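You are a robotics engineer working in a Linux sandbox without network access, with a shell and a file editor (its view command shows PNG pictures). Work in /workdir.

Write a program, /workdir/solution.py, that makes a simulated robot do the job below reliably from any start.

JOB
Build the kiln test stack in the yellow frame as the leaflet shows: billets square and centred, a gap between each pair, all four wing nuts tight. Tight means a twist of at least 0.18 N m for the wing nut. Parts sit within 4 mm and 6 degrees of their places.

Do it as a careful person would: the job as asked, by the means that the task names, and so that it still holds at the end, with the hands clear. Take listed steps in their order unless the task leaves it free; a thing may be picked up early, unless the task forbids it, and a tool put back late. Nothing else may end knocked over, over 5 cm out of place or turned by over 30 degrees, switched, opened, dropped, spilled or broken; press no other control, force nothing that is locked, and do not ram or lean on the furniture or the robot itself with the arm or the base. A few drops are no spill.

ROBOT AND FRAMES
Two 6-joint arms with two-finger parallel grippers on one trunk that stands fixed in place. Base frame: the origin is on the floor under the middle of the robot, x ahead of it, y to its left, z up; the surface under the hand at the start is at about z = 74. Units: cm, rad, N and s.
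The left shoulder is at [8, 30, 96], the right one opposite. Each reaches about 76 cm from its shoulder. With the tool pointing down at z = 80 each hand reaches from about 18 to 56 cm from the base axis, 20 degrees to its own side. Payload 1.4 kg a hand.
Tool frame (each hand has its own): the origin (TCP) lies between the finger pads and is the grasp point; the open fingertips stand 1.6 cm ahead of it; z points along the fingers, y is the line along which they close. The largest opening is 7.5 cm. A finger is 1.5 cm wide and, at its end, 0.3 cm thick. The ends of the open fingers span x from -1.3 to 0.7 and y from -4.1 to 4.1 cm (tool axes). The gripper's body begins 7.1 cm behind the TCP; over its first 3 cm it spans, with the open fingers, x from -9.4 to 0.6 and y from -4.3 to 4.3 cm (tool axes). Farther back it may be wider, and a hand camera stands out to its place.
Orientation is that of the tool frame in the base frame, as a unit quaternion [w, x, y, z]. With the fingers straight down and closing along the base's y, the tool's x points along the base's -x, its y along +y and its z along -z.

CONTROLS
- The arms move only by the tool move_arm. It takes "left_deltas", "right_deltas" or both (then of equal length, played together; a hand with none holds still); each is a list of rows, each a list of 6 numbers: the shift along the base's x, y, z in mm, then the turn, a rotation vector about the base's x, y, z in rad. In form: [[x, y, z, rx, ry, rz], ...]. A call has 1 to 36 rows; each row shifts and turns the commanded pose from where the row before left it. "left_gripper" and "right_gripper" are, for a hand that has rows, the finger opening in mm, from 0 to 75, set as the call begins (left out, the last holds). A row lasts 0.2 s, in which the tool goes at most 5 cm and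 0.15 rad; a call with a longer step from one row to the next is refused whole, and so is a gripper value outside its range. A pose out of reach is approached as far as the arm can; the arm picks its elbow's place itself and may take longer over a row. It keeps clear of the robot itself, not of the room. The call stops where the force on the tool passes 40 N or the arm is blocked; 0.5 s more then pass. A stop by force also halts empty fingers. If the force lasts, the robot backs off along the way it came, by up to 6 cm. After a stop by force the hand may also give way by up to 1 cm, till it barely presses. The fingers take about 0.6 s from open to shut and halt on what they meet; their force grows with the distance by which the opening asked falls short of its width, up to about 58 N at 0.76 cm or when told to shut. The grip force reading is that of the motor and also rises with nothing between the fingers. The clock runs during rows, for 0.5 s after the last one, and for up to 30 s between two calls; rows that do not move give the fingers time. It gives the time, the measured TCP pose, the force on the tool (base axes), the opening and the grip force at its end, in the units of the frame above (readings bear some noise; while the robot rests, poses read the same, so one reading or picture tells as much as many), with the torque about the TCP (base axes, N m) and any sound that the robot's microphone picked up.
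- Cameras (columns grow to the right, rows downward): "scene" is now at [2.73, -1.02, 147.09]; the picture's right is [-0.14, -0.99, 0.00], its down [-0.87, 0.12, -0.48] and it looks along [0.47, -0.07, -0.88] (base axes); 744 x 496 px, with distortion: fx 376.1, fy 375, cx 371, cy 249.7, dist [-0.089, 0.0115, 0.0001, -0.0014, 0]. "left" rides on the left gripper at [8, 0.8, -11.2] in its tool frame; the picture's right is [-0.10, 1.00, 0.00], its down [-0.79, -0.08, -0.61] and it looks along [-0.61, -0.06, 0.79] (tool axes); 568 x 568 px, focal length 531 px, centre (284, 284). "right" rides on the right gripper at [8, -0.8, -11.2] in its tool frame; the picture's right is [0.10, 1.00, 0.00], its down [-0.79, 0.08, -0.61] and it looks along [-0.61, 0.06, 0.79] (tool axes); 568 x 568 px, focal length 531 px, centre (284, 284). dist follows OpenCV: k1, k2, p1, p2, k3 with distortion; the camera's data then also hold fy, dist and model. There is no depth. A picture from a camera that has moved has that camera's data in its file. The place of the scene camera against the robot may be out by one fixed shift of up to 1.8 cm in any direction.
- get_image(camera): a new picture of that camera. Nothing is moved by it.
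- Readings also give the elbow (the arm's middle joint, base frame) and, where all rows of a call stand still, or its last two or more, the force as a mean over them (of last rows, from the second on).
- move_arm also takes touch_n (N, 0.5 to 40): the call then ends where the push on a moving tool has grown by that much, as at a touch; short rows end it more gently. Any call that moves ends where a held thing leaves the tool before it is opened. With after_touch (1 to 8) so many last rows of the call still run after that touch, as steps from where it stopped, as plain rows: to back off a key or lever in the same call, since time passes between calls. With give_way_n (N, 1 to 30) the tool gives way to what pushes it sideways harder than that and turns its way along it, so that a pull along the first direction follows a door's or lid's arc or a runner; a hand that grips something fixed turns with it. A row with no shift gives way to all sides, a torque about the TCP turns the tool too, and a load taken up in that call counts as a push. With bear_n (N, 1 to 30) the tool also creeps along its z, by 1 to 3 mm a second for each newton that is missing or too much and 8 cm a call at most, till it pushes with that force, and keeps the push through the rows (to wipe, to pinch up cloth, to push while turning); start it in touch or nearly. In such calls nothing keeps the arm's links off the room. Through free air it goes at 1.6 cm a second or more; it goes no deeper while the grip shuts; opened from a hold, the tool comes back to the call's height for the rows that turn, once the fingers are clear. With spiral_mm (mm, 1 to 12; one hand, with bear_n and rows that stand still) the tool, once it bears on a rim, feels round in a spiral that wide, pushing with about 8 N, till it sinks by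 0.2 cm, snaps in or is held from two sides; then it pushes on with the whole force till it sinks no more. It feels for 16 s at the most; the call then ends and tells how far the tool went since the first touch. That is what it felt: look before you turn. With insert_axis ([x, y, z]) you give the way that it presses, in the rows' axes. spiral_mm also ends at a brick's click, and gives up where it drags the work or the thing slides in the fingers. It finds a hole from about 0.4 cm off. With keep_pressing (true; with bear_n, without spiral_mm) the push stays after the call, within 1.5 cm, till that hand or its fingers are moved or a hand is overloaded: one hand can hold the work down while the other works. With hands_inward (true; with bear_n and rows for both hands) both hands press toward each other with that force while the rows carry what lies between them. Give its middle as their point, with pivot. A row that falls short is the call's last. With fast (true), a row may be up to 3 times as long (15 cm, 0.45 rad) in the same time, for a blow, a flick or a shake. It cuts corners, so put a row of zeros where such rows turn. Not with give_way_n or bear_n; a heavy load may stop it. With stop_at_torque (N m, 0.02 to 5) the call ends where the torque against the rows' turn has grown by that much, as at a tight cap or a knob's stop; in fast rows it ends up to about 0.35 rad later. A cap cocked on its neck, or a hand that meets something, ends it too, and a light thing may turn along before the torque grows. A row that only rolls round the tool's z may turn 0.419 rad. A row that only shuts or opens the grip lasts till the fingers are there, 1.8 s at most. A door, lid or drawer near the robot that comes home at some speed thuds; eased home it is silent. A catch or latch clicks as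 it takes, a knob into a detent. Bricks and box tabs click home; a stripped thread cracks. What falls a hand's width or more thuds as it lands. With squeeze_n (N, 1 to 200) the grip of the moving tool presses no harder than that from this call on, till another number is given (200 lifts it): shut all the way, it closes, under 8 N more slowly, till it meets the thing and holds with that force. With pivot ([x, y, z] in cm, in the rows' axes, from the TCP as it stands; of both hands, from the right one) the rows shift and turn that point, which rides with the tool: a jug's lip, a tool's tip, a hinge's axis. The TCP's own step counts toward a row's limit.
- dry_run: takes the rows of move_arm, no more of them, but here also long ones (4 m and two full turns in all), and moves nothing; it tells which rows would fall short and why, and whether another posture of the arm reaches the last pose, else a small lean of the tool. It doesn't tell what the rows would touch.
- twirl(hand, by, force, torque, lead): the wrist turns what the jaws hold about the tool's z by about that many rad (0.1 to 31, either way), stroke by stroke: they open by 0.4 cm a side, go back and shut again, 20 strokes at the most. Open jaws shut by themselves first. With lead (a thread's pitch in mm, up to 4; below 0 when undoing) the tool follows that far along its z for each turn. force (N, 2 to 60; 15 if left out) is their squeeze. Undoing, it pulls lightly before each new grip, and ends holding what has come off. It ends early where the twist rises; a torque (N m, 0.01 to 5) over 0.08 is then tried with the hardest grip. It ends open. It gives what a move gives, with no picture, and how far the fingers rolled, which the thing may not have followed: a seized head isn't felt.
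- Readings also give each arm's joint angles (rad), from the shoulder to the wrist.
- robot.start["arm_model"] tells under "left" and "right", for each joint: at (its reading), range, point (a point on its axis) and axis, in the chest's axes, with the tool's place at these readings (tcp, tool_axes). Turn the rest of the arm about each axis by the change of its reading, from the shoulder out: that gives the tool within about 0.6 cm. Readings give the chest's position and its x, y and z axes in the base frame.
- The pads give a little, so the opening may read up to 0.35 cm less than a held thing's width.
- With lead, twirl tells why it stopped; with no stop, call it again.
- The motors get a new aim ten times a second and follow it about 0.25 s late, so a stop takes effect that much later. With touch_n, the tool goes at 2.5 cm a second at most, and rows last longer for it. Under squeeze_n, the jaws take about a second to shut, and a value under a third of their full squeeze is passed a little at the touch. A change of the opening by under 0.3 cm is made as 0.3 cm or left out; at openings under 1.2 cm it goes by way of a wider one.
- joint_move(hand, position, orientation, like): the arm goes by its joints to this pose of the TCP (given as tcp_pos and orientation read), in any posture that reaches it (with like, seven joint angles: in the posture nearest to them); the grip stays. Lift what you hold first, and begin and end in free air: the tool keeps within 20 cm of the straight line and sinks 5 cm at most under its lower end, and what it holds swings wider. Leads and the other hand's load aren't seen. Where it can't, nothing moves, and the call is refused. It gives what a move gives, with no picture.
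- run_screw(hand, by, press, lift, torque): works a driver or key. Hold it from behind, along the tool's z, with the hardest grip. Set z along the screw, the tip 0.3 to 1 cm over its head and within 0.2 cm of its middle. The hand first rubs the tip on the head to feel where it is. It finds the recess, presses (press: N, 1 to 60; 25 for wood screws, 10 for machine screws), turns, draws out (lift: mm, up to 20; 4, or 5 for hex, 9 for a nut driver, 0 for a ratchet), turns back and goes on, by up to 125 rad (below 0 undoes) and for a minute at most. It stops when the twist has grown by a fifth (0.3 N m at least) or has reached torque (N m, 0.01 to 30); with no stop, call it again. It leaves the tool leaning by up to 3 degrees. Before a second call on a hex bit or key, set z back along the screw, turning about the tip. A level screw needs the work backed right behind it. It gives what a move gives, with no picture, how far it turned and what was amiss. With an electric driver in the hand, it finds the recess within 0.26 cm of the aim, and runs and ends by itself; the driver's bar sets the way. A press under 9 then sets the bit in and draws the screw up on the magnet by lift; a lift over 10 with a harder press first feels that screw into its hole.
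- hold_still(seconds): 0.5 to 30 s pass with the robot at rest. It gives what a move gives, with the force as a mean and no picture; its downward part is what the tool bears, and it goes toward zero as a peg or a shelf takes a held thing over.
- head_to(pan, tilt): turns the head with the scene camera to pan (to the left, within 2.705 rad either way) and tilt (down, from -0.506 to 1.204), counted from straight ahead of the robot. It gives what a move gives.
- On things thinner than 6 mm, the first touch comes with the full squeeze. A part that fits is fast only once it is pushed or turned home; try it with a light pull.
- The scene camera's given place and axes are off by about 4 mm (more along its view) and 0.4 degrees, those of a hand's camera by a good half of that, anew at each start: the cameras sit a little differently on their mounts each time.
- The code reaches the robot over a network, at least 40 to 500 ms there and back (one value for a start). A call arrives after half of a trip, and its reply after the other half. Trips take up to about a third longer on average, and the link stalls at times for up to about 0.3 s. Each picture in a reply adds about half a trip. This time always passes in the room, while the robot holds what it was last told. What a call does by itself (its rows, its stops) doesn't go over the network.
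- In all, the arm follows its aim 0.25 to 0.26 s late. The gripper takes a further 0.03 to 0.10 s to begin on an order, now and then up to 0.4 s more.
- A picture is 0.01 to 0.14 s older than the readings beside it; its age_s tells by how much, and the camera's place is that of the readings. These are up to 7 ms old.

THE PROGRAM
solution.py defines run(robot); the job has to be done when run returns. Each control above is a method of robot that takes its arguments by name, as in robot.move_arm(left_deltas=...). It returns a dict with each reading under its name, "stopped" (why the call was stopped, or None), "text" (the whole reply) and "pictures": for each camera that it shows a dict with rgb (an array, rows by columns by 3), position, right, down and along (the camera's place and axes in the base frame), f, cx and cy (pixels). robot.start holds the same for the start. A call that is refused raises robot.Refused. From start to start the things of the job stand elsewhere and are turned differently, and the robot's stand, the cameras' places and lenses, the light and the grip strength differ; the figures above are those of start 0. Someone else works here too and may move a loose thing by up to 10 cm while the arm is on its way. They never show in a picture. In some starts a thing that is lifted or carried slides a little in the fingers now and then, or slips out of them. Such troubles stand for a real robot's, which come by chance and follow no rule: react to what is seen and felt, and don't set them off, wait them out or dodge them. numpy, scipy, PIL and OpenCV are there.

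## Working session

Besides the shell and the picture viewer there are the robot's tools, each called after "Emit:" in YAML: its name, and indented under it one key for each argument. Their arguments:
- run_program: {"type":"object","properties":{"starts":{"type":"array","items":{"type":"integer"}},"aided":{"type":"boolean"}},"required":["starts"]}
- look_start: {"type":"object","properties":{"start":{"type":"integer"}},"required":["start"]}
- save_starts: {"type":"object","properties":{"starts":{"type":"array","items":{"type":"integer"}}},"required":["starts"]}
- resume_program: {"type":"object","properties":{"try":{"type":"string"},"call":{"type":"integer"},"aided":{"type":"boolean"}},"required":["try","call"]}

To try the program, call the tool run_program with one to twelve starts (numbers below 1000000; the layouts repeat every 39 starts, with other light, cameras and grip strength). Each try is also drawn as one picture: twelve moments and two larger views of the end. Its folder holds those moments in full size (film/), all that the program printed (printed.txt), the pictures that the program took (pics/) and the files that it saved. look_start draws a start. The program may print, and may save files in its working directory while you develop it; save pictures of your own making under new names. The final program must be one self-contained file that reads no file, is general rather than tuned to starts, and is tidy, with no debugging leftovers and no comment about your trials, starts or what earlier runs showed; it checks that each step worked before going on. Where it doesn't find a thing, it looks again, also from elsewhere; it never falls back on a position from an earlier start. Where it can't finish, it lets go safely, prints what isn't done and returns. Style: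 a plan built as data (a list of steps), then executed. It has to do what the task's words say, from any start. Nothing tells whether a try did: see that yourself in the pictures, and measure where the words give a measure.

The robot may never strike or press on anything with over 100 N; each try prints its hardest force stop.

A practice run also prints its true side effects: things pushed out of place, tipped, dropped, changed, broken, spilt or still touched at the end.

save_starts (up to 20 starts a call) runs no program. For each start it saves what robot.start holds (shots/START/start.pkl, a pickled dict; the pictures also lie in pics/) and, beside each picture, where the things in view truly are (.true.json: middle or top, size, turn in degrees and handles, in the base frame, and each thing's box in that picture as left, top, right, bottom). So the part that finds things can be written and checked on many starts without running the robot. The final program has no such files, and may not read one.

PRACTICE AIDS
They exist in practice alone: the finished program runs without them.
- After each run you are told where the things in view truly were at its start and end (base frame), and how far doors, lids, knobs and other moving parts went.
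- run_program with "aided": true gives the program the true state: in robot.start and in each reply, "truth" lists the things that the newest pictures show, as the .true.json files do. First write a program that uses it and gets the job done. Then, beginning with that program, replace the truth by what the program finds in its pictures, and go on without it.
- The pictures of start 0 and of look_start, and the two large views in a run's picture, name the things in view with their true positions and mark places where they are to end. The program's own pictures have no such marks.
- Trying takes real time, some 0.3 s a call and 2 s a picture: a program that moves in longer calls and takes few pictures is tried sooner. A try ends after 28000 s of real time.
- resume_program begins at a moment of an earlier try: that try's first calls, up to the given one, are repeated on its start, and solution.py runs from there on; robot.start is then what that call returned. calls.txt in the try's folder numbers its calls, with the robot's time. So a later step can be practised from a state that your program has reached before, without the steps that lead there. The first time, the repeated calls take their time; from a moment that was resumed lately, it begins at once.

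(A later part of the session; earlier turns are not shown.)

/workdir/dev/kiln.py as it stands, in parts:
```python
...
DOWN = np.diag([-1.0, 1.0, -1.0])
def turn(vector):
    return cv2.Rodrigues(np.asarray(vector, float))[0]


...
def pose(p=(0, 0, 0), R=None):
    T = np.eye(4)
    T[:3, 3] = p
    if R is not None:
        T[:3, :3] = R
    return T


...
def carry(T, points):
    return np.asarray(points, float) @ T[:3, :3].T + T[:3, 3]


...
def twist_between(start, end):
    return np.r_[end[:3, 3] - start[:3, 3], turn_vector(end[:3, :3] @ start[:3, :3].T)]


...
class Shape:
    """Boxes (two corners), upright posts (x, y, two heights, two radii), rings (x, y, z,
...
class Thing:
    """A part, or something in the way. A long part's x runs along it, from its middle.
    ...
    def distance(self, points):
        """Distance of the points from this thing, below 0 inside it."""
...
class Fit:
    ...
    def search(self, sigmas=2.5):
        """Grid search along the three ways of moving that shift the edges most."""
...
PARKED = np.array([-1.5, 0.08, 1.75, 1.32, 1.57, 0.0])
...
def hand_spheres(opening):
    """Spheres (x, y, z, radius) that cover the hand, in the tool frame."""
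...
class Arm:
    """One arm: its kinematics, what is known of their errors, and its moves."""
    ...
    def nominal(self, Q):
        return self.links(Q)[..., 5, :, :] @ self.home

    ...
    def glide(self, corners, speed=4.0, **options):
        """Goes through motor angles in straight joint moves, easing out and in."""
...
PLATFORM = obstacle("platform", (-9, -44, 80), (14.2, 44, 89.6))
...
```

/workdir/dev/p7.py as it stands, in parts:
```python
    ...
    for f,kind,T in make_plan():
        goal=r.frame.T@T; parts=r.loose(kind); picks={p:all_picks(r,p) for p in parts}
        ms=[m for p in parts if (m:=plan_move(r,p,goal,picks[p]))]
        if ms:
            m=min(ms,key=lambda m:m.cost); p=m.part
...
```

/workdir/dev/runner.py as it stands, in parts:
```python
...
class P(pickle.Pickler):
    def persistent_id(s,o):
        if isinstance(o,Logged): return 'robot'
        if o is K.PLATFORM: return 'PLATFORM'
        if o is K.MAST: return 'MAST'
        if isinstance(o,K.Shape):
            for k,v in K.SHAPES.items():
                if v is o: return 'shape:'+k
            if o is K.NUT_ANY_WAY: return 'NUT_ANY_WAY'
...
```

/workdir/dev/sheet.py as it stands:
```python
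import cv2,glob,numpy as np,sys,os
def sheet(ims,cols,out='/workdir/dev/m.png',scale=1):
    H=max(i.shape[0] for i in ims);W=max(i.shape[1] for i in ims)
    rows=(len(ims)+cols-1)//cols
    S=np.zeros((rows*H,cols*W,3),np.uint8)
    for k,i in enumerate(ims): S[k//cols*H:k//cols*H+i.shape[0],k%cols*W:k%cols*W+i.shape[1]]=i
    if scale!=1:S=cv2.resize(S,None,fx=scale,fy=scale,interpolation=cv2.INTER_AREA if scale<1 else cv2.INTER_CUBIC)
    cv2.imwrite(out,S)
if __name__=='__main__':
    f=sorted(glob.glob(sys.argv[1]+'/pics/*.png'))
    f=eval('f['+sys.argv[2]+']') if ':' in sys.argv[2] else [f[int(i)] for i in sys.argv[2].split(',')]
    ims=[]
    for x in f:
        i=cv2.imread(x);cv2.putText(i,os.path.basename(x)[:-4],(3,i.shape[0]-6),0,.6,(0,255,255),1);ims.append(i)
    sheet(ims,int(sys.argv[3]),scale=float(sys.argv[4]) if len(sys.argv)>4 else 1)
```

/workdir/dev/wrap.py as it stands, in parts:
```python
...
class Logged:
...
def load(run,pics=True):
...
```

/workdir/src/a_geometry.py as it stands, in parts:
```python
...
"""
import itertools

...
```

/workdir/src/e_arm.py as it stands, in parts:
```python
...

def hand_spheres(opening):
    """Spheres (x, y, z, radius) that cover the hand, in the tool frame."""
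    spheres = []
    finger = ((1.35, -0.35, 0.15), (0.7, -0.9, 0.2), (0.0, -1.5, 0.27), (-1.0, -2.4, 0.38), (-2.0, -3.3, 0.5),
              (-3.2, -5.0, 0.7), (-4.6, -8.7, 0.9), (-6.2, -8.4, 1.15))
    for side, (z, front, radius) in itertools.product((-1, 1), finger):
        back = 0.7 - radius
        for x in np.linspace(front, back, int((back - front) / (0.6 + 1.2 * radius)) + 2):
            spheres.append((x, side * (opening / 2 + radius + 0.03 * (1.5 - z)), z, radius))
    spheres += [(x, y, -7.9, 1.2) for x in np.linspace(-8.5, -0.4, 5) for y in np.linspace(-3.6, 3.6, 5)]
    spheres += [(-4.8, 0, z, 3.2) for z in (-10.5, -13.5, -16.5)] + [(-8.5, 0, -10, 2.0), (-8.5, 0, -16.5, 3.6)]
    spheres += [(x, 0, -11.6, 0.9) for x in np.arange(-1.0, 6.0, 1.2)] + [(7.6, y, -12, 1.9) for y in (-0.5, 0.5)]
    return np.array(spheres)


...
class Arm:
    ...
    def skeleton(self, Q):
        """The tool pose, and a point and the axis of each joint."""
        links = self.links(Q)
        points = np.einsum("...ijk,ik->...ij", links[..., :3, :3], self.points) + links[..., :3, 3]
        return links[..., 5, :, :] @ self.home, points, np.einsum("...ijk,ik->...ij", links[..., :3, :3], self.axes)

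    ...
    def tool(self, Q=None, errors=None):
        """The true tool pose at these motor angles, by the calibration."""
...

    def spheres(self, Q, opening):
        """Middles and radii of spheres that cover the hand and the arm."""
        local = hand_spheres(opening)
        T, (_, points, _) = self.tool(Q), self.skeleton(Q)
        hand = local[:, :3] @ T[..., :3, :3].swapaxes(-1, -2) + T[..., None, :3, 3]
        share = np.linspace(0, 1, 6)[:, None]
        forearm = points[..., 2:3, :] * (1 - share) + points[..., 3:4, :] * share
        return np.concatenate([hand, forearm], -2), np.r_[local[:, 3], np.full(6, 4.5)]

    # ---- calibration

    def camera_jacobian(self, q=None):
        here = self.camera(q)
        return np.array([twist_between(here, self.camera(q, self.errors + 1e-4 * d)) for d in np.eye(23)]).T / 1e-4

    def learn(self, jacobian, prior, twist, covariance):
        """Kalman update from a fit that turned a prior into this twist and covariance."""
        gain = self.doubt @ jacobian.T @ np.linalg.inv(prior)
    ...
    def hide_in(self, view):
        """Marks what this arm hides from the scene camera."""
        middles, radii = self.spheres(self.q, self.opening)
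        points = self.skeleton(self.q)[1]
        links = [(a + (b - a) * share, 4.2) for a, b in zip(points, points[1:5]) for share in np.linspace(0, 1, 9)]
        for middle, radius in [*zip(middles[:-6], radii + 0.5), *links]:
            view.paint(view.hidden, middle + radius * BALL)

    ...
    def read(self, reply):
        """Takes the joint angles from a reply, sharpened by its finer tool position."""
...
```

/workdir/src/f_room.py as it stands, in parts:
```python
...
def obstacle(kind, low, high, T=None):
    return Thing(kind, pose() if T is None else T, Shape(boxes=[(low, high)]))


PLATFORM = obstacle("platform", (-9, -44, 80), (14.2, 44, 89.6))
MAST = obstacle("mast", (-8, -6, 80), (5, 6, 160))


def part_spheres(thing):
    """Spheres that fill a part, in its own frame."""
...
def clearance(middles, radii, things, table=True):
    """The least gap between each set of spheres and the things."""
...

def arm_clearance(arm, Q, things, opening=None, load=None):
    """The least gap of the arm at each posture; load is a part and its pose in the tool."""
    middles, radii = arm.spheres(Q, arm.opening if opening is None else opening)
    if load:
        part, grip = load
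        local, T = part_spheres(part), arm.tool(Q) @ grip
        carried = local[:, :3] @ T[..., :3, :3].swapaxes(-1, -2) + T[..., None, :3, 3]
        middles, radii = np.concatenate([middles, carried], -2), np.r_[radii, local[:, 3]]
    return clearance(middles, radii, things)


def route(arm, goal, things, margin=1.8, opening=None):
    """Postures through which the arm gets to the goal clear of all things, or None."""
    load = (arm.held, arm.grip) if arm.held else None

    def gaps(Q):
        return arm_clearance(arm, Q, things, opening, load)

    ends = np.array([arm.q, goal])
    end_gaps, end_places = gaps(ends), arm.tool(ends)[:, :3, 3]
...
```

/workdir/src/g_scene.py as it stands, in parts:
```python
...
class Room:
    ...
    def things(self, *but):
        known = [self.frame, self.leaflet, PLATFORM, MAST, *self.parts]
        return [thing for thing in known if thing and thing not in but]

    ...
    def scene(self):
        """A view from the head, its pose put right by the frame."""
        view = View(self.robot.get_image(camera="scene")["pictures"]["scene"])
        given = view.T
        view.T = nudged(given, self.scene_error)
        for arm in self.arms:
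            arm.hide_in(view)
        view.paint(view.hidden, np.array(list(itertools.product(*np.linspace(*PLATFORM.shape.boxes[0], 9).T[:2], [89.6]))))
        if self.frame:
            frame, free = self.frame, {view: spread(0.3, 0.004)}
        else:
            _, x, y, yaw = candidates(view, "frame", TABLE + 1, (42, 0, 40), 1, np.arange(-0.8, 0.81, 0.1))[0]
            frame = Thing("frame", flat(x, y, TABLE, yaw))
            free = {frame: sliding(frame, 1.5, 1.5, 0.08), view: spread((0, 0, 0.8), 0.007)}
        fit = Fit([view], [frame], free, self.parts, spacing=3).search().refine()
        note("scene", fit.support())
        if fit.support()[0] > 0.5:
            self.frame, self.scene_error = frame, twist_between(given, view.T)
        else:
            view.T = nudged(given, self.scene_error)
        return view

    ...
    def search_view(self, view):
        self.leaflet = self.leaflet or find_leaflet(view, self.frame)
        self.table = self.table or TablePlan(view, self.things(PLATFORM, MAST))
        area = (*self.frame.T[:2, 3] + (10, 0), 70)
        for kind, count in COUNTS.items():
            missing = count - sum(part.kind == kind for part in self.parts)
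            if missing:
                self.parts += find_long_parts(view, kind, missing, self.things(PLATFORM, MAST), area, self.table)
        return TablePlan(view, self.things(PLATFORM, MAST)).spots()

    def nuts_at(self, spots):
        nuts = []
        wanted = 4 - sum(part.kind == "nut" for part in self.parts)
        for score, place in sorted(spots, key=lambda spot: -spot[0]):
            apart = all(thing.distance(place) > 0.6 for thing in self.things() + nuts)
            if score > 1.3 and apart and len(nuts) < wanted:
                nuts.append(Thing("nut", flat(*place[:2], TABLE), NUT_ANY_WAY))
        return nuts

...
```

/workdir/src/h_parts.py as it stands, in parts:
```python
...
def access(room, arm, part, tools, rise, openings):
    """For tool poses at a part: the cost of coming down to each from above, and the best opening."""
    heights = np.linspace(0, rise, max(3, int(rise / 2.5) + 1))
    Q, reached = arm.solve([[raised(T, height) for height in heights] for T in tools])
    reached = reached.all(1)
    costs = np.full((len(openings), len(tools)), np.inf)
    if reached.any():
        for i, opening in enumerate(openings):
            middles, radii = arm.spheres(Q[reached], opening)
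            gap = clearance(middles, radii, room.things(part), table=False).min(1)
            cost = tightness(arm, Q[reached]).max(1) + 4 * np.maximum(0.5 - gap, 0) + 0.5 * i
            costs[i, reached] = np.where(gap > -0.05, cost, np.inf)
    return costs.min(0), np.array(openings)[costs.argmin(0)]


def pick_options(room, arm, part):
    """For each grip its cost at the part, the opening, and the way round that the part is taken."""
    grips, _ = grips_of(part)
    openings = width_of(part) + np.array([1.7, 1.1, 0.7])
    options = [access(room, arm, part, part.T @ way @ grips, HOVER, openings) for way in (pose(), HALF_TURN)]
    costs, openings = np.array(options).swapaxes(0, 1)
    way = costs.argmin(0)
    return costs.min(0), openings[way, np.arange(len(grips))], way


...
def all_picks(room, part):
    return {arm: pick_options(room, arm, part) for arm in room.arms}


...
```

Emit:
run_program:
  starts: [39]

```text
start 39: the program ran to its end; ended at 78 s after 33 calls; force stops 0; side effects: none; picture: runs/012_start39/film.png
truly, at the start (base frame, cm): red-ended billet middle [32.0, 7.5, 75.5], turned 10.0 degrees; red-ended billet middle [34.4, -36.1, 75.5], turned 1.0 degrees; drilled sticker middle [48.9, 15.4, 74.8], turned -2.0 degrees; drilled sticker middle [51.6, -31.9, 74.8], turned -158.0 degrees; green-ended billet middle [31.9, -26.4, 75.2], turned -2.0 degrees; green-ended billet middle [33.9, 25.5, 75.2], turned 12.0 degrees; drilled sticker middle [65.3, 19.7, 74.8], turned -108.0 degrees; drilled sticker middle [61.2, -32.6, 74.8], turned -2.0 degrees; blue-ended billet middle [35.0, 16.1, 74.9], turned 0.0 degrees; blue-ended billet middle [37.5, -46.1, 74.9], turned 3.0 degrees; clamp bar middle [53.5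, -10.7, 74.9], turned 3.0 degrees; clamp bar middle [60.6, -4.3, 74.9], turned -3.0 degrees; wing nut middle [27.3, 35.6, 74.8], turned -12.0 degrees; wing nut middle [52.9, 36.2, 74.8], turned -112.0 degrees; wing nut middle [24.2, -54.9, 74.8], turned 59.0 degrees; wing nut middle [38.5, -52.4, 75.1], turned -8.0 degrees
truly, at the end (base frame, cm): red-ended billet middle [32.0, 7.5, 75.5], turned 10.0 degrees; red-ended billet middle [34.4, -36.1, 75.5], turned 1.0 degrees; drilled sticker middle [48.9, 15.4, 74.8], turned -2.0 degrees; drilled sticker middle [51.6, -31.9, 74.8], turned -158.0 degrees; green-ended billet middle [31.9, -26.4, 75.2], turned -2.0 degrees; green-ended billet middle [33.9, 25.5, 75.2], turned 12.0 degrees; drilled sticker middle [65.3, 19.7, 74.8], turned -108.0 degrees; drilled sticker middle [61.2, -32.6, 74.8], turned -2.0 degrees; blue-ended billet middle [35.0, 16.1, 74.9], turned 0.0 degrees; blue-ended billet middle [37.5, -46.1, 74.9], turned 3.0 degrees; clamp bar middle [53.5, -10.7, 74.9], turned 3.0 degrees; clamp bar middle [60.6, -4.3, 74.9], turned -3.0 degrees; wing nut middle [27.3, 35.6, 74.8], turned -12.0 degrees; wing nut middle [52.9, 36.2, 74.8], turned -112.0 degrees; wing nut middle [24.2, -54.9, 74.8], turned 59.0 degrees; wing nut middle [38.5, -52.4, 75.1], turned -8.0 degrees
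Traceback (most recent call last):
  File "solution.py", line 11, in run
    f(room,kind,room.frame.T@T)
    ~^^^^^^^^^^^^^^^^^^^^^^^^^^
  File "/workdir/dev/kiln.py", line 1450, in stack_part
    pick(room, move)
    ~~~~^^^^^^^^^^^^
  File "/workdir/dev/kiln.py", line 1353, in pick
    check(arm.tool()[2, 3] < tool[2, 3] + 0.7, "the fingers met something")
    ~~~~~^^^^^^^^^^^^^^^^^^^^^^^^^^^^^^^^^^^^^^^^^^^^^^^^^^^^^^^^^^^^^^^^^^
  File "/workdir/dev/kiln.py", line 987, in check
    raise Trouble(complaint)
kiln.Trouble: the fingers met something
```

```bash
cd /workdir/runs/012_start39; cut -c1-200 notes.txt; cd ../../dev; python3 - <<'E'
from wrap import *
S,L=load('012')
for n,nm,k,r,t in L[-5:]:
    print(n,nm,{a:(len(b) if isinstance(b,list) else b) for a,b in k.items()},r.get('right_tcp_pos'),r.get('right_force'),r.get('stopped'),r['text'][:150].split('time')[0])
E
python3 - <<'E'
import cv2,sys
sys.path.insert(0,'/workdir/dev')
from sheet import sheet
sheet([cv2.imread('/workdir/runs/012_start39/ov/001.jpg')],1)
E
```

```text
3 scene (0.91 510)
3 survey ((red [33.10 7.00] 9) (red [35.20 -36.80] 1) (green [32.70 -27.00] -2) (green [35.00 25.10] 12) (blue [38.30 -46.80] 3) (blue [36.10 15.60] 0) (sticker [50.00 14.90] 88) (sticker [62.10 -33.3
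5 fit left (frame) 0.80 573 1.90 [0.30 -0.99 -0.12 | -1.6 -2.4 0.7]
7 fit left (frame) 0.86 639 2.43 [-0.23 0.19 -0.21 | 0.1 0.2 -0.2]
9 fit left (frame) 0.86 523 2.66 [0.12 0.02 -0.06 | 0.0 -0.2 0.0]
11 fit left (frame) 0.85 611 1.11 [0.03 -0.01 -0.04 | 0.0 -0.1 0.1]
13 fit left (frame) 0.85 621 0.27 [-0.03 -0.02 0.01 | -0.0 -0.0 0.0]
15 fit left (frame) 0.83 588 0.54 [-0.02 -0.00 0.01 | 0.0 -0.1 0.0]
19 fit right (frame) 0.66 489 1.46 [0.63 -0.37 0.27 | 1.1 1.1 -1.3]
21 fit right (frame) 0.88 695 13.63 [0.40 -0.60 -0.35 | -1.0 1.2 0.3]
23 fit right (frame) 0.74 619 1.69 [-0.06 -0.08 0.07 | 0.0 -0.1 -0.1]
25 fit right (frame) 0.82 618 8.96 [0.10 -0.15 -0.01 | 0.2 0.4 -0.0]
27 fit right (frame) 0.74 601 4.73 [0.15 0.06 0.03 | -0.1 0.0 0.1]
29 fit right (frame) 0.90 641 3.53 [0.05 -0.04 0.02 | -0.0 0.1 0.1]
29 CHECKPOINT cal call 29 t 67.90
29 move red right 0.23 [33.06 7.00] [-1.53 0.00 0.71] 0.42 6.90
31 fit right (frame) 0.74 176 0.62 [0.02 0.00 0.02 | -0.0 0.0 0.1]
31 fit right (red) 1.00 252 4.48 [0.03 0.01 -0.13 | -0.1 0.0 0.0]
31 found red True [33.03 7.02 75.50] 9.08 <1>
32 settle 0 0.08
29 get_image {'camera': 'right'} None None None taken
30 move_arm {'right_deltas': 21, 'right_gripper': 69.0} [30.06, 8.42, 81.29] [1.3, 0.4, 0.1] None 
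31 get_image {'camera': 'right'} None None None taken
32 move_arm {'right_deltas': 5} [30.08, 8.59, 80.49] [-0.6, -1.7, 0.5] None 
33 move_arm {'right_deltas': 7} [30.02, 8.58, 80.43] [-0.6, -0.8, 0.6] None 
```

View /workdir/dev/m.png

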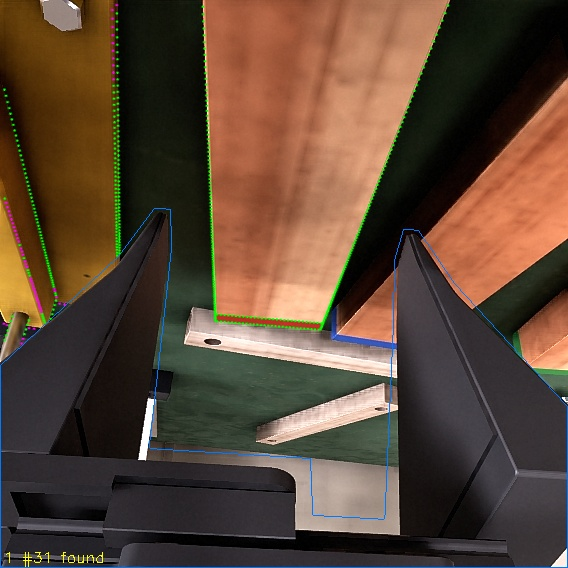

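```bash
cd /workdir/dev; python3 - <<'E'
from wrap import *
S,L=load('012')
for n,nm,k,r,t in L[-2:]:
    print(np.round(k['right_deltas'],2)[:,:3].T); print('\n'.join(l for l in r['text'].split('\n') if not l.startswith(('left_','chest'))))
E
python3 sheet.py ../runs/012_start39 -1 1 >/dev/null; ls ../runs/012_start39/film; cp ../runs/012_start39/film/$(ls ../runs/012_start39/film | tail -1) m.png
```

```text
[[ 0.25 -0.2  -0.16  0.03  0.01]
 [ 0.52 -0.33  0.49  0.37  0.17]
 [ 1.23 -2.8  -3.55 -3.52 -1.6 ]]
time: 76.1
right_tcp_pos: [30.08, 8.59, 80.49]
right_orientation: [0.231, -0.079, 0.969, 0.029]
right_force: [-0.6, -1.7, 0.5]
right_ft_torque: [-0.02, 0.02, 0.03]
right_width: 6.87
right_finger_force: 0.1
right_joint angles: [1.072, 0.677, 0.0, 1.641, 0.506, 1.923, 0.852]
right_elbow: [14.89, -13.69, 116.6]
right joints allow a turn about the tool's z of: [1.222, -2.967]
head pan, tilt: [-0.12, 1.082]
[[ 0.37 -0.13 -0.07 -0.1   0.02 -0.08 -0.03]
 [ 1.14 -0.68 -0.1  -0.15 -0.21 -0.11 -0.04]
 [ 2.45 -3.86 -6.57 -8.54 -8.54 -6.57 -2.63]]
time: 77.5
right_tcp_pos: [30.02, 8.58, 80.43]
right_orientation: [0.23, -0.079, 0.97, 0.028]
right_force: [-0.6, -0.8, 0.6]
right_ft_torque: [-0.04, 0.03, 0.01]
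right_width: 6.87
right_finger_force: 0.0
right_joint angles: [1.072, 0.679, 0.0, 1.641, 0.506, 1.923, 0.852]
right_elbow: [14.89, -13.69, 116.6]
right hand out of reach, approached as far as the arm can: row 3 (row 3: the arm would meet the robot's body; short by 0.6 cm and 0.0 rad)
right joints allow a turn about the tool's z of: [1.222, -2.967]
head pan, tilt: [-0.12, 1.082]
00_0s.png
01_9s.png
02_9s.png
03_19s.png
04_26s.png
05_34s.png
06_44s.png
07_51s.png
08_59s.png
09_65s.png
10_74s.png
11_78s.png
```

View /workdir/dev/m.png

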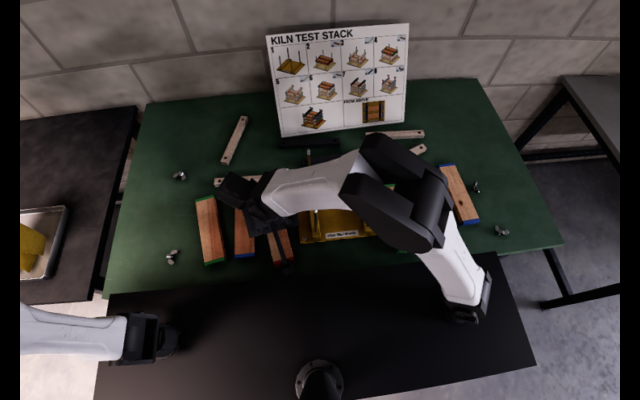

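```bash
cd /workdir; cp solution.py dev/main_run.py; cat > solution.py <<'E'
import sys; sys.path.insert(0,'/workdir/dev')
from kiln import *
from wrap import Logged
import re,time
def run(robot):
    robot=Logged(robot); f=open('out.txt','w')
    L,a=Arm(robot,'left'),Arm(robot,'right')
    L.glide([PARKED])
    t0=time.time()
    def probe(A,B,n=30):
        here=a.nominal(a.q+a.slack); up=pose((max(A[0,3],30),A[1,3],96),A[:3,:3])
        rows=[twist_between(here,up),twist_between(up,A)]+[twist_between(A,B)/n]*n
        r=robot.dry_run(right_deltas=[(x*(10,10,10,1,1,1)).tolist() for x in rows])
        return r['text'].replace('\n',' ')[:330]
    for y in(-5,-30,-50):
      for z in(76,82,90):
        for h in(0,.8,1.57):
          for p in(0,.3,.6):
            R=turn(Z*(h if y>-40 else -h))@turn(-Y*p)@DOWN
            if y!=-5 and (z!=76): continue
            print(y,z,h,p,probe(pose((38,y,z),R),pose((8,y,z),R)),file=f,flush=True)
    print(time.time()-t0)
E
```

```text
(no output)
```

Emit:
run_program:
  starts: [39]

```text
start 39: the program ran to its end; ended at 9 s after 46 calls; force stops 0; side effects: none; picture: runs/013_start39/film.png
truly, at the start (base frame, cm): red-ended billet middle [32.0, 7.5, 75.5], turned 10.0 degrees; red-ended billet middle [34.4, -36.1, 75.5], turned 1.0 degrees; drilled sticker middle [48.9, 15.4, 74.8], turned -2.0 degrees; drilled sticker middle [51.6, -31.9, 74.8], turned -158.0 degrees; green-ended billet middle [31.9, -26.4, 75.2], turned -2.0 degrees; green-ended billet middle [33.9, 25.5, 75.2], turned 12.0 degrees; drilled sticker middle [65.3, 19.7, 74.8], turned -108.0 degrees; drilled sticker middle [61.2, -32.6, 74.8], turned -2.0 degrees; blue-ended billet middle [35.0, 16.1, 74.9], turned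 0.0 degrees; blue-ended billet middle [37.5, -46.1, 74.9], turned 3.0 degrees; clamp bar middle [53.5, -10.7, 74.9], turned 3.0 degrees; clamp bar middle [60.6, -4.3, 74.9], turned -3.0 degrees; wing nut middle [27.3, 35.6, 74.8], turned -12.0 degrees; wing nut middle [52.9, 36.2, 74.8], turned -112.0 degrees; wing nut middle [24.2, -54.9, 74.8], turned 59.0 degrees; wing nut middle [38.5, -52.4, 75.1], turned -8.0 degrees
truly, at the end (base frame, cm): red-ended billet middle [32.0, 7.5, 75.5], turned 10.0 degrees; red-ended billet middle [34.4, -36.1, 75.5], turned 1.0 degrees; drilled sticker middle [48.9, 15.4, 74.8], turned -2.0 degrees; drilled sticker middle [51.6, -31.9, 74.8], turned -158.0 degrees; green-ended billet middle [31.9, -26.4, 75.2], turned -2.0 degrees; green-ended billet middle [33.9, 25.5, 75.2], turned 12.0 degrees; drilled sticker middle [65.3, 19.7, 74.8], turned -108.0 degrees; drilled sticker middle [61.2, -32.6, 74.8], turned -2.0 degrees; blue-ended billet middle [35.0, 16.1, 74.9], turned 0.0 degrees; blue-ended billet middle [37.5, -46.1, 74.9], turned 3.0 degrees; clamp bar middle [53.5, -10.7, 74.9], turned 3.0 degrees; clamp bar middle [60.6, -4.3, 74.9], turned -3.0 degrees; wing nut middle [27.3, 35.6, 74.8], turned -12.0 degrees; wing nut middle [52.9, 36.2, 74.8], turned -112.0 degrees; wing nut middle [24.2, -54.9, 74.8], turned 59.0 degrees; wing nut middle [38.5, -52.4, 75.1], turned -8.0 degrees
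30.20743489265442
```

```bash
cd /workdir; head -2 runs/013*/out.txt; python3 - <<'E'
import re,sys,glob
sys.path.insert(0,'/workdir/dev')
from dbg import *
for l in open(glob.glob('/workdir/runs/013*/out.txt')[0]):
    y,z,h,p=map(float,l.split()[:4]); m=re.search(r'row (\d+): ([^;]*);',l)
    if not m: print(l[:100]); continue
    x=38-(int(m[1])-2); R=turn(Z*(h if y>-40 else -h))@turn(-Y*p)@DOWN
    s=hand_spheres(7.5); P=carry(pose((x,y,z),R),s[:,:3]); g=PLATFORM.distance(P)-s[:,3]; i=g.argmin()
    print(y,z,h,p,'x',x,m[2][-12:],'gap %.1f'%g[i],s[i,:3].round(),P[i].round(1))
E
```

```text
-5 76 0 0 right hand would fall short: row 24, 25, 26, 27, 28, 29, 30, 31, 32 (row 24: the arm would meet the robot's body; short by 1.1 cm and 0.0 rad; no clear posture reaches the last pose from here)
-5 76 0 0.3 right hand would fall short: row 11, 12, 13, 14, 15, 16, 17, 18, 19, 20, 21, 22, 23, 24, 25, 26, 27, 28, 29, 30, 31, 32 (row 11: the arm would meet the robot's body; short by 0.8 cm and 0.0 rad; no clear posture reaches the last pose from here)
-5.0 76.0 0.0 0.0 x 16 robot's body gap -3.5 [  8.  -0. -12.] [ 8.4 -5.5 88. ]
-5.0 76.0 0.0 0.3 x 29 robot's body gap 2.1 [  8.  -0. -12.] [18.2 -5.5 85.2]
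-5.0 76.0 0.0 0.6 x 31 robot's body gap 1.9 [  8.  -0. -12.] [18.  -5.5 81.6]
-5.0 76.0 0.8 0.0 x 21 robot's body gap -0.8 [  8.   0. -12.] [ 15.3 -10.1  88. ]
-5.0 76.0 0.8 0.3 x 25 robot's body gap 1.0 [  8.   0. -12.] [ 17.1 -12.4  85.2]
-5.0 76.0 0.8 0.6 x 26 robot's body gap 0.5 [  8.   0. -12.] [ 16.6 -14.   81.6]
-5.0 76.0 1.57 0.0 x 22 robot's body gap 1.5 [-0.  5. -6.] [16.9 -4.5 82.2]
-5.0 76.0 1.57 0.3 x 22 robot's body gap 1.5 [-0.  5. -6.] [16.9 -6.4 82.1]
-5.0 76.0 1.57 0.6 x 22 robot's body gap 1.5 [-0.  5. -6.] [16.9 -8.1 81.4]
-5.0 82.0 0.0 0.0 x 16 robot's body gap 1.0 [-0. -4. -8.] [16.4 -8.6 89.9]
-5.0 82.0 0.0 0.3 x 17 robot's body gap -0.3 [-0. -4. -8.] [15.  -8.6 89.7]
-5.0 82.0 0.0 0.6 x 29 robot's body gap -0.1 [  8.  -0. -12.] [16.  -5.5 87.6]
-5.0 82.0 0.8 0.0 x 20 robot's body gap 1.3 [-0.  5. -6.] [16.6 -1.1 88.2]
-5.0 82.0 0.8 0.3 x 21 robot's body gap -0.3 [  8.  -0. -12.] [ 13.8 -13.1  91.2]
-5.0 82.0 0.8 0.6 x 25 robot's body gap -0.5 [  8.   0. -12.] [ 15.6 -14.   87.6]
-5.0 82.0 1.57 0.0 x 21 robot's body gap 0.5 [-0.  5. -6.] [15.9 -4.5 88.2]
-5.0 82.0 1.57 0.3 x 21 robot's body gap 0.5 [-0.  5. -6.] [15.9 -6.4 88.1]
-5.0 82.0 1.57 0.6 x 22 robot's body gap 1.5 [-0.  5. -6.] [16.9 -8.1 87.4]
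-5 90 0 0 every row is in reach

-5 90 0 0.3 every row is in reach

-5 90 0 0.6 every row is in reach

-5 90 0.8 0 every row is in reach

-5 90 0.8 0.3 every row is in reach

-5 90 0.8 0.6 every row is in reach

-5 90 1.57 0 every row is in reach

-5 90 1.57 0.3 every row is in reach

-5 90 1.57 0.6 every row is in reach

-30.0 76.0 0.0 0.0 x 20 robot's body gap -3.5 [  8.  -0. -12.] [ 12.4 -30.5  88. ]
-30.0 76.0 0.0 0.3 x 29 robot's body gap 2.1 [  8.  -0. -12.] [ 18.2 -30.5  85.2]
-30.0 76.0 0.0 0.6 x 31 robot's body gap 1.9 [  8.  -0. -12.] [ 18.  -30.5  81.6]
-30.0 76.0 0.8 0.0 x 21 robot's body gap -0.8 [  8.   0. -12.] [ 15.3 -35.1  88. ]
-30.0 76.0 0.8 0.3 x 25 robot's body gap 1.0 [  8.   0. -12.] [ 17.1 -37.4  85.2]
-30.0 76.0 0.8 0.6 x 26 robot's body gap 0.5 [  8.   0. -12.] [ 16.6 -39.   81.6]
-30.0 76.0 1.57 0.0 x 22 robot's body gap 1.5 [-0.  5. -6.] [ 16.9 -29.5  82.2]
-30.0 76.0 1.57 0.3 x 22 robot's body gap 1.5 [-0.  5. -6.] [ 16.9 -31.4  82.1]
-30.0 76.0 1.57 0.6 x 22 robot's body gap 1.5 [-0.  5. -6.] [ 16.9 -33.1  81.4]
-50 76 0 0 every row is in reach

-50 76 0 0.3 every row is in reach

-50 76 0 0.6 every row is in reach

-50 76 0.8 0 every row is in reach

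-50.0 76.0 0.8 0.3 x 26 robot's body gap 2.0 [  8.  -0. -12.] [ 18.1 -42.6  85.2]
-50.0 76.0 0.8 0.6 x 28 robot's body gap 2.5 [  8.  -0. -12.] [ 18.6 -41.   81.6]
-50 76 1.57 0 every row is in reach

-50.0 76.0 1.57 0.3 x 18 robot's body gap 1.4 [  8.  -0. -12.] [ 17.5 -39.2  85.2]
-50.0 76.0 1.57 0.6 x 18 robot's body gap 0.7 [-0. -4. -8.] [ 14.4 -45.9  82.7]
```

```bash
cd /workdir; python3 - <<'E'
s=open('src/e_arm.py').read()
a=s.index('    def spheres('); b=s.index('    # ---- calibration')
s=s[:a]+'''    def spheres(self, Q, local, true=True):
        """Middles and radii of spheres given in the tool frame, and of some that cover the forearm."""
        T, points, _ = self.skeleton(Q)
        T = self.tool(Q) if true else T
        hand = local[:, :3] @ T[..., :3, :3].swapaxes(-1, -2) + T[..., None, :3, 3]
        share = np.linspace(0, 1, 6)[:, None]
        forearm = points[..., 2:3, :] * (1 - share) + points[..., 3:4, :] * share
        return np.concatenate([hand, forearm], -2), np.r_[local[:, 3], np.full(6, 4.5)]

'''+s[b:]
s=s.replace("self.spheres(self.q, self.opening)","self.spheres(self.q, hand_spheres(self.opening))")
s=s.replace("def hand_spheres(","@functools.lru_cache(64)\ndef hand_spheres(")
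open('src/e_arm.py','w').write(s)
s=open('src/a_geometry.py').read()
s=s.replace("import itertools","import functools\nimport itertools")
open('src/a_geometry.py','w').write(s)
s=open('src/f_room.py').read()
s=s.replace('''PLATFORM = obstacle("platform", (-9, -44, 80), (14.2, 44, 89.6))
MAST = obstacle("mast", (-8, -6, 80), (5, 6, 160))
''','''PLATFORM = (-9, -44, 80), (14.2, 44, 89.6)
# The robot's platform and mast, with the distance that its controller keeps from them.
BODY = Thing("body", pose(), Shape(boxes=[((-11, -45.5, 76), (17, 45.5, 89.6)), ((-9, -8, 80), (7, 8, 160))]))
''')
a=s.index('def arm_clearance'); b=s.index('def route')
s=s[:a]+'''def arm_clearance(arm, Q, things, opening=None, load=None, table=True):
    """The least gap of the arm at each posture; load is a part and its pose in the tool."""
    local = hand_spheres(arm.opening if opening is None else opening)
    if load:
        spheres = part_spheres(load[0])
        local = np.vstack([local, np.c_[carry(load[1], spheres[:, :3]), spheres[:, 3]]])
    body_gap = clearance(*arm.spheres(Q, local, true=False), [BODY], table=False)
    return np.minimum(clearance(*arm.spheres(Q, local), things, table), 3 * body_gap)


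'''+s[b:]
open('src/f_room.py','w').write(s)
s=open('src/g_scene.py').read()
s=s.replace("self.leaflet, PLATFORM, MAST, *self.parts","self.leaflet, *self.parts").replace("self.things(PLATFORM, MAST)","self.things()").replace("*PLATFORM.shape.boxes[0], 9).T[:2], [89.6])","*PLATFORM, 9).T[:2], [PLATFORM[1][2]])")
open('src/g_scene.py','w').write(s)
s=open('src/h_parts.py').read()
s=s.replace('''            middles, radii = arm.spheres(Q[reached], opening)
            gap = clearance(middles, radii, room.things(part), table=False).min(1)
''','''            gap = arm_clearance(arm, Q[reached], room.things(part), opening, table=False).min(1)
''')
s=s.replace('''    return costs.min(0), openings[way, np.arange(len(grips))], way''','''    crossing = 0.1 * max(0, arm.sign * (room.frame.T[1, 3] - part.T[1, 3]))
    return costs.min(0) + crossing, openings[way, np.arange(len(grips))], way''')
open('src/h_parts.py','w').write(s)
s=open('dev/runner.py').read()
s=s.replace("""        if o is K.PLATFORM: return 'PLATFORM'
        if o is K.MAST: return 'MAST'
""","")
open('dev/runner.py','w').write(s)
s=open('dev/p7.py').read()
s=s.replace("picks={p:all_picks(r,p) for p in parts}\n","picks={p:all_picks(r,p) for p in parts}\n        if not parts: o+=' ?'; continue\n")
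open('dev/p7.py','w').write(s)
E
bash dev/mk.sh; cp dev/main_run.py solution.py; cd dev; (python3 p7.py 'range(0,39,2)' > o1.txt &  python3 p7.py 'range(1,39,2)' > o2.txt; wait); sort -n o1.txt o2.txt | sed 's#/[01]\( \|$\)# #g'
```

```text
0 [ 38 -10] 11s  rR2/24 rL1/38 sL1/17 sR1/17 gL0/31 gR0/24 sL0/31 s-DRAG bR1/9 bL0/17 bR0/24 b-DRAG
1 [ 38 -15] 11s  rR2/24 rL1/38 sR1/17 sR1/17 gR2/24 gL2/24 sL0/24 s-DRAG bR0/9 bL2/24 bR0/24 bR0/38 
2 [43 10] 11s  rL2/24 rR2/24 sL1/17 sR1/17 gL2/24 gR2/24 s-DRAG s-DRAG bL0/17 bR0/24 b-DRAG b-DRAG
3 [48 -5] 12s  rR0/38 rL2/24 sR3/31/2 s-RELAY gR0/38 gL2/24 s-DRAG s-DRAG bR0/38 bL2/24 b-DRAG b-DRAG
4 [33 -5] 8s  rR3/0/3 rR4/9/3 sR1/17 sL2/24/2 gL3/31/3 g-RELAY sL0/24 ? bL1/17 bR0/0/2 bR0/24 bR0/31 
5 [43 10] 10s  rL2/24 rR2/24 sL1/17 sR1/17 gL2/24 gR2/24 s-DRAG s-DRAG bL0/17 bR0/24 bL0/38/4 b-DRAG
6 [43 -5] 11s  rR2/24 rL2/24 sL1/17 sR1/17 gR2/24 gL2/24 sR0/24/3 s-DRAG bR0/24 bL0/17 bR2/38/3 b-DRAG
7 [ 43 -15] 12s  rR2/24 rL0/38 sR1/17 s-RELAY gR2/24 gL0/38 s-DRAG s-DRAG bR0/17 bL0/38 bR2/38/4 b-DRAG
8 [ 43 -20] 11s  rR2/24 rR2/24/2 sR1/17 s-RELAY gR2/24 gR0/31/5 sL3/38/2 sR5/38/3 bR0/17 bL3/38/2 b-DRAG b-DRAG
9 [ 38 -15] 11s  rR2/24 rL2/24 sR1/17 sR1/17 gR2/24 gL2/24 sL0/24 s-DRAG bR0/9 bL2/24 bR0/38/2 b-DRAG
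10 [33 -5] 11s  rR4/9/4 r-RELAY sR1/17 sR1/17 g-RELAY g-RELAY sL0/24 sL0/24 bR0/9 bL0/9 bL0/31 bR0/31/2
11 [43  0] 10s  rL2/24 rR2/24 sL1/17 sR1/17 gR2/24 gL2/24 s-DRAG s-DRAG bL0/24 bR0/17 bR5/38/5 b-DRAG
12 [48 -5] 11s  rR0/38 rL2/24 sR3/24/2 s-RELAY gR0/38 gL2/24 s-DRAG s-DRAG bR0/38 bL2/24 b-DRAG b-DRAG
13 [ 38 -10] 10s  rR2/24 rL2/24 sL1/17 sR1/17 gR1/31 gL0/24 sL0/24 s-DRAG bR0/9 bL3/24 bR0/38 bR4/38/5
14 [ 43 -10] 12s  rR2/24 rL2/24 sR1/17 s-RELAY gR2/24 gL2/24 s-DRAG s-DRAG bR0/17 bL0/24 bR0/38/2 b-DRAG
15 [ 48 -15] 12s  rR0/38 rR2/24/3 sR3/31/3 s-DRAG gR0/38 g-RELAY s-DRAG s-DRAG bR0/38 bL3/38/3 b-DRAG b-DRAG
16 [ 38 -15] 12s  rL0/38 rR3/0/2 sR1/17 s-RELAY gR2/24 gL2/24 s-DRAG s-DRAG bR0/9 bL2/24 bR0/24 bR0/38 
17 [ 33 -15] 14s  r-RELAY r-RELAY sR1/17 sR2/17/2 g-RELAY g-RELAY sL0/24 s-RELAY bR0/9 bR0/0/3 bR0/24 bR0/31 
18 [38  0] 10s  rL2/24 rR2/24 sL1/17 sR1/17 gR2/24 gL0/24 sL0/24 s-DRAG bL0/17 bR0/9 bL0/24 bR0/31 
19 [ 38 -10] 10s  rL0/31 rR3/0/2 sL1/17 sR1/17 gR2/24 gL0/31 sL0/24 sR0/24 bR0/9 bL0/17 bR0/24 bR0/38/2
20 [ 48 -10] 11s  rR0/31 rL0/38 sR3/31/3 s-RELAY gR0/31/2 gL0/38 s-DRAG s-DRAG bR0/31 bL0/38 bL6/38/4 b-DRAG
21 [43 10] 11s  rL2/24 rR2/24 sL1/17 sR1/17 gL2/24 gR2/24 sL2/38/2 s-DRAG bL0/17 bR0/24 b-DRAG b-DRAG
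22 [ 33 -10] 12s  rR4/9/3 r-RELAY sL1/17 sR1/17 g-RELAY g-RELAY sL0/24 sR0/24 bR0/0 bR0/9/5 bR0/24 bR0/0/3
23 [ 48 -10] 12s  rR0/31 rL0/38 sR1/17/2 s-DRAG gR0/31 gL0/38 s-DRAG s-DRAG bR0/31 bL0/38 b-DRAG b-DRAG
24 [43 -5] 11s  rR2/24 rL2/24 sL1/17 sR1/17 gR2/24 gL2/24 sR0/38 s-DRAG bR0/24 bL0/17 bR5/38/4 b-DRAG
25 [ 38 -20] 11s  rR2/24 rL1/38/3 sR1/17 sR1/17/3 gR2/24 gL1/38/2 sL0/38 s-DRAG bR0/9 bL0/38 bR0/31 b-RELAY
26 [48 -5] 11s  rR0/38 rL2/24 sR3/24/2 s-RELAY gR0/38 gL2/24 s-DRAG s-DRAG bR0/38 bL2/24 b-DRAG b-DRAG
27 [38  0] 10s  rL2/24 rR2/24 sL1/17 sR1/17 gR2/24 gL2/24 sL0/24 sR0/24 bL0/17 bR0/9 bR0/31 bR6/38/5
28 [33 -5] 11s  rR4/9/5 r-RELAY sR1/17 sR1/17 gL2/24 g-RELAY sL0/24 sL0/24 bL0/17 bR1/9 bL0/38 bL0/24/2
29 [ 38 -10] 11s  rL0/31 rR3/9 sL1/17 sR1/17 gR2/24 gL2/24 sL0/24 sR0/31 bR0/9 bL0/17 bR0/31 bR0/24/2
30 [33 -5] 11s  rR4/9/7 r-RELAY sR1/17 sL2/24/2 g-RELAY g-RELAY sL0/24 sR0/24 bR1/9 bL0/9 bR0/24 bR3/38/3
31 [ 43 -15] 11s  rR2/24 rL0/38 sR1/17 sR3/31/3 gR2/24 gL0/38 sL0/31 s-RELAY bR0/17 bL0/38 bR1/17/4 b-DRAG
32 [ 43 -15] 10s  rR2/24 rL0/38 sR1/17 sR2/38/4 gR2/24 gL0/38 s-DRAG s-DRAG bR0/17 bL0/38 bR0/38 b-DRAG
33 [ 43 -10] 10s  rR2/24 rL2/24 sR1/17 s-RELAY gR2/24 gL2/24 sR4/38/4 s-DRAG bR0/17 bL0/24 bL6/38/6 b-DRAG
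34 [ 38 -10] 10s  rR2/24 rR3/0/4 sL1/17 sR1/17 gR1/31 gL1/31 sL0/24 sR0/24/2 bR0/9 bL0/17 bR0/24 bR5/38/4
35 [38  5] 10s  rL2/24 rR2/9/2 sL1/17 sR1/17 gR0/24 gL0/24 s-RELAY s-DRAG bL0/17 bR0/17 bR0/38 b-RELAY
36 [ 38 -10] 10s  rR2/24 rR3/0/3 sL1/17 sR1/17 gR2/24 gL2/24 sL0/24 sR0/24 bR0/9 bL0/17 bR0/9/4 b-RELAY
37 [48 -5] 11s  rR0/38 rL2/24 sR3/24/2 s-DRAG gR0/38 gL2/24 s-DRAG s-DRAG bR0/38 bL2/24 b-DRAG b-DRAG
38 [38  5] 10s  rL2/24 rR3/0/3 sL1/17 sR1/17 gL0/24 gR1/31 sR0/31 sL0/38 bL0/17 bR0/17 bL0/24 b-DRAG
```

Emit:
run_program:
  starts: [39]

```text
start 39: the program ran to its end; ended at 316 s after 169 calls; force stops 0; side effects: none; picture: runs/014_start39/film.png
truly, at the start (base frame, cm): red-ended billet middle [32.0, 7.5, 75.5], turned 10.0 degrees; red-ended billet middle [34.4, -36.1, 75.5], turned 1.0 degrees; drilled sticker middle [48.9, 15.4, 74.8], turned -2.0 degrees; drilled sticker middle [51.6, -31.9, 74.8], turned -158.0 degrees; green-ended billet middle [31.9, -26.4, 75.2], turned -2.0 degrees; green-ended billet middle [33.9, 25.5, 75.2], turned 12.0 degrees; drilled sticker middle [65.3, 19.7, 74.8], turned -108.0 degrees; drilled sticker middle [61.2, -32.6, 74.8], turned -2.0 degrees; blue-ended billet middle [35.0, 16.1, 74.9], turned 0.0 degrees; blue-ended billet middle [37.5, -46.1, 74.9], turned 3.0 degrees; clamp bar middle [53.5, -10.7, 74.9], turned 3.0 degrees; clamp bar middle [60.6, -4.3, 74.9], turned -3.0 degrees; wing nut middle [27.3, 35.6, 74.8], turned -12.0 degrees; wing nut middle [52.9, 36.2, 74.8], turned -112.0 degrees; wing nut middle [24.2, -54.9, 74.8], turned 59.0 degrees; wing nut middle [38.5, -52.4, 75.1], turned -8.0 degrees
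truly, at the end (base frame, cm): red-ended billet middle [34.3, -9.9, 78.1], turned -90.0 degrees; red-ended billet middle [41.7, -10.2, 78.1], turned 90.0 degrees; drilled sticker middle [37.9, -17.0, 80.4], turned -90.0 degrees; green-ended billet middle [41.7, -10.5, 82.4], turned 90.0 degrees; green-ended billet middle [34.3, -9.8, 82.4], turned -90.0 degrees; drilled sticker middle [38.1, -3.0, 84.4], turned -90.0 degrees; drilled sticker middle [61.2, -32.6, 74.8], turned -2.0 degrees; blue-ended billet middle [35.0, 16.1, 74.9], turned 0.0 degrees; blue-ended billet middle [37.5, -46.1, 74.9], turned 3.0 degrees; clamp bar middle [53.5, -10.7, 74.9], turned 3.0 degrees; clamp bar middle [60.6, -4.3, 74.9], turned -3.0 degrees; wing nut middle [27.3, 35.6, 74.8], turned -12.0 degrees; wing nut middle [24.2, -54.9, 74.8], turned 59.0 degrees; wing nut middle [38.5, -52.4, 75.1], turned -8.0 degrees; leaflet middle [75.4, -15.9, 87.3], turned -87.0 degrees
Traceback (most recent call last):
  File "solution.py", line 11, in run
    f(room,kind,room.frame.T@T)
    ~^^^^^^^^^^^^^^^^^^^^^^^^^^
  File "/workdir/dev/kiln.py", line 1448, in stack_part
    bring_nearer(room, picks, goal)
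    ~~~~~~~~~~~~^^^^^^^^^^^^^^^^^^^
  File "/workdir/dev/kiln.py", line 1467, in bring_nearer
    raise Trouble("out of reach")
kiln.Trouble: out of reach
```

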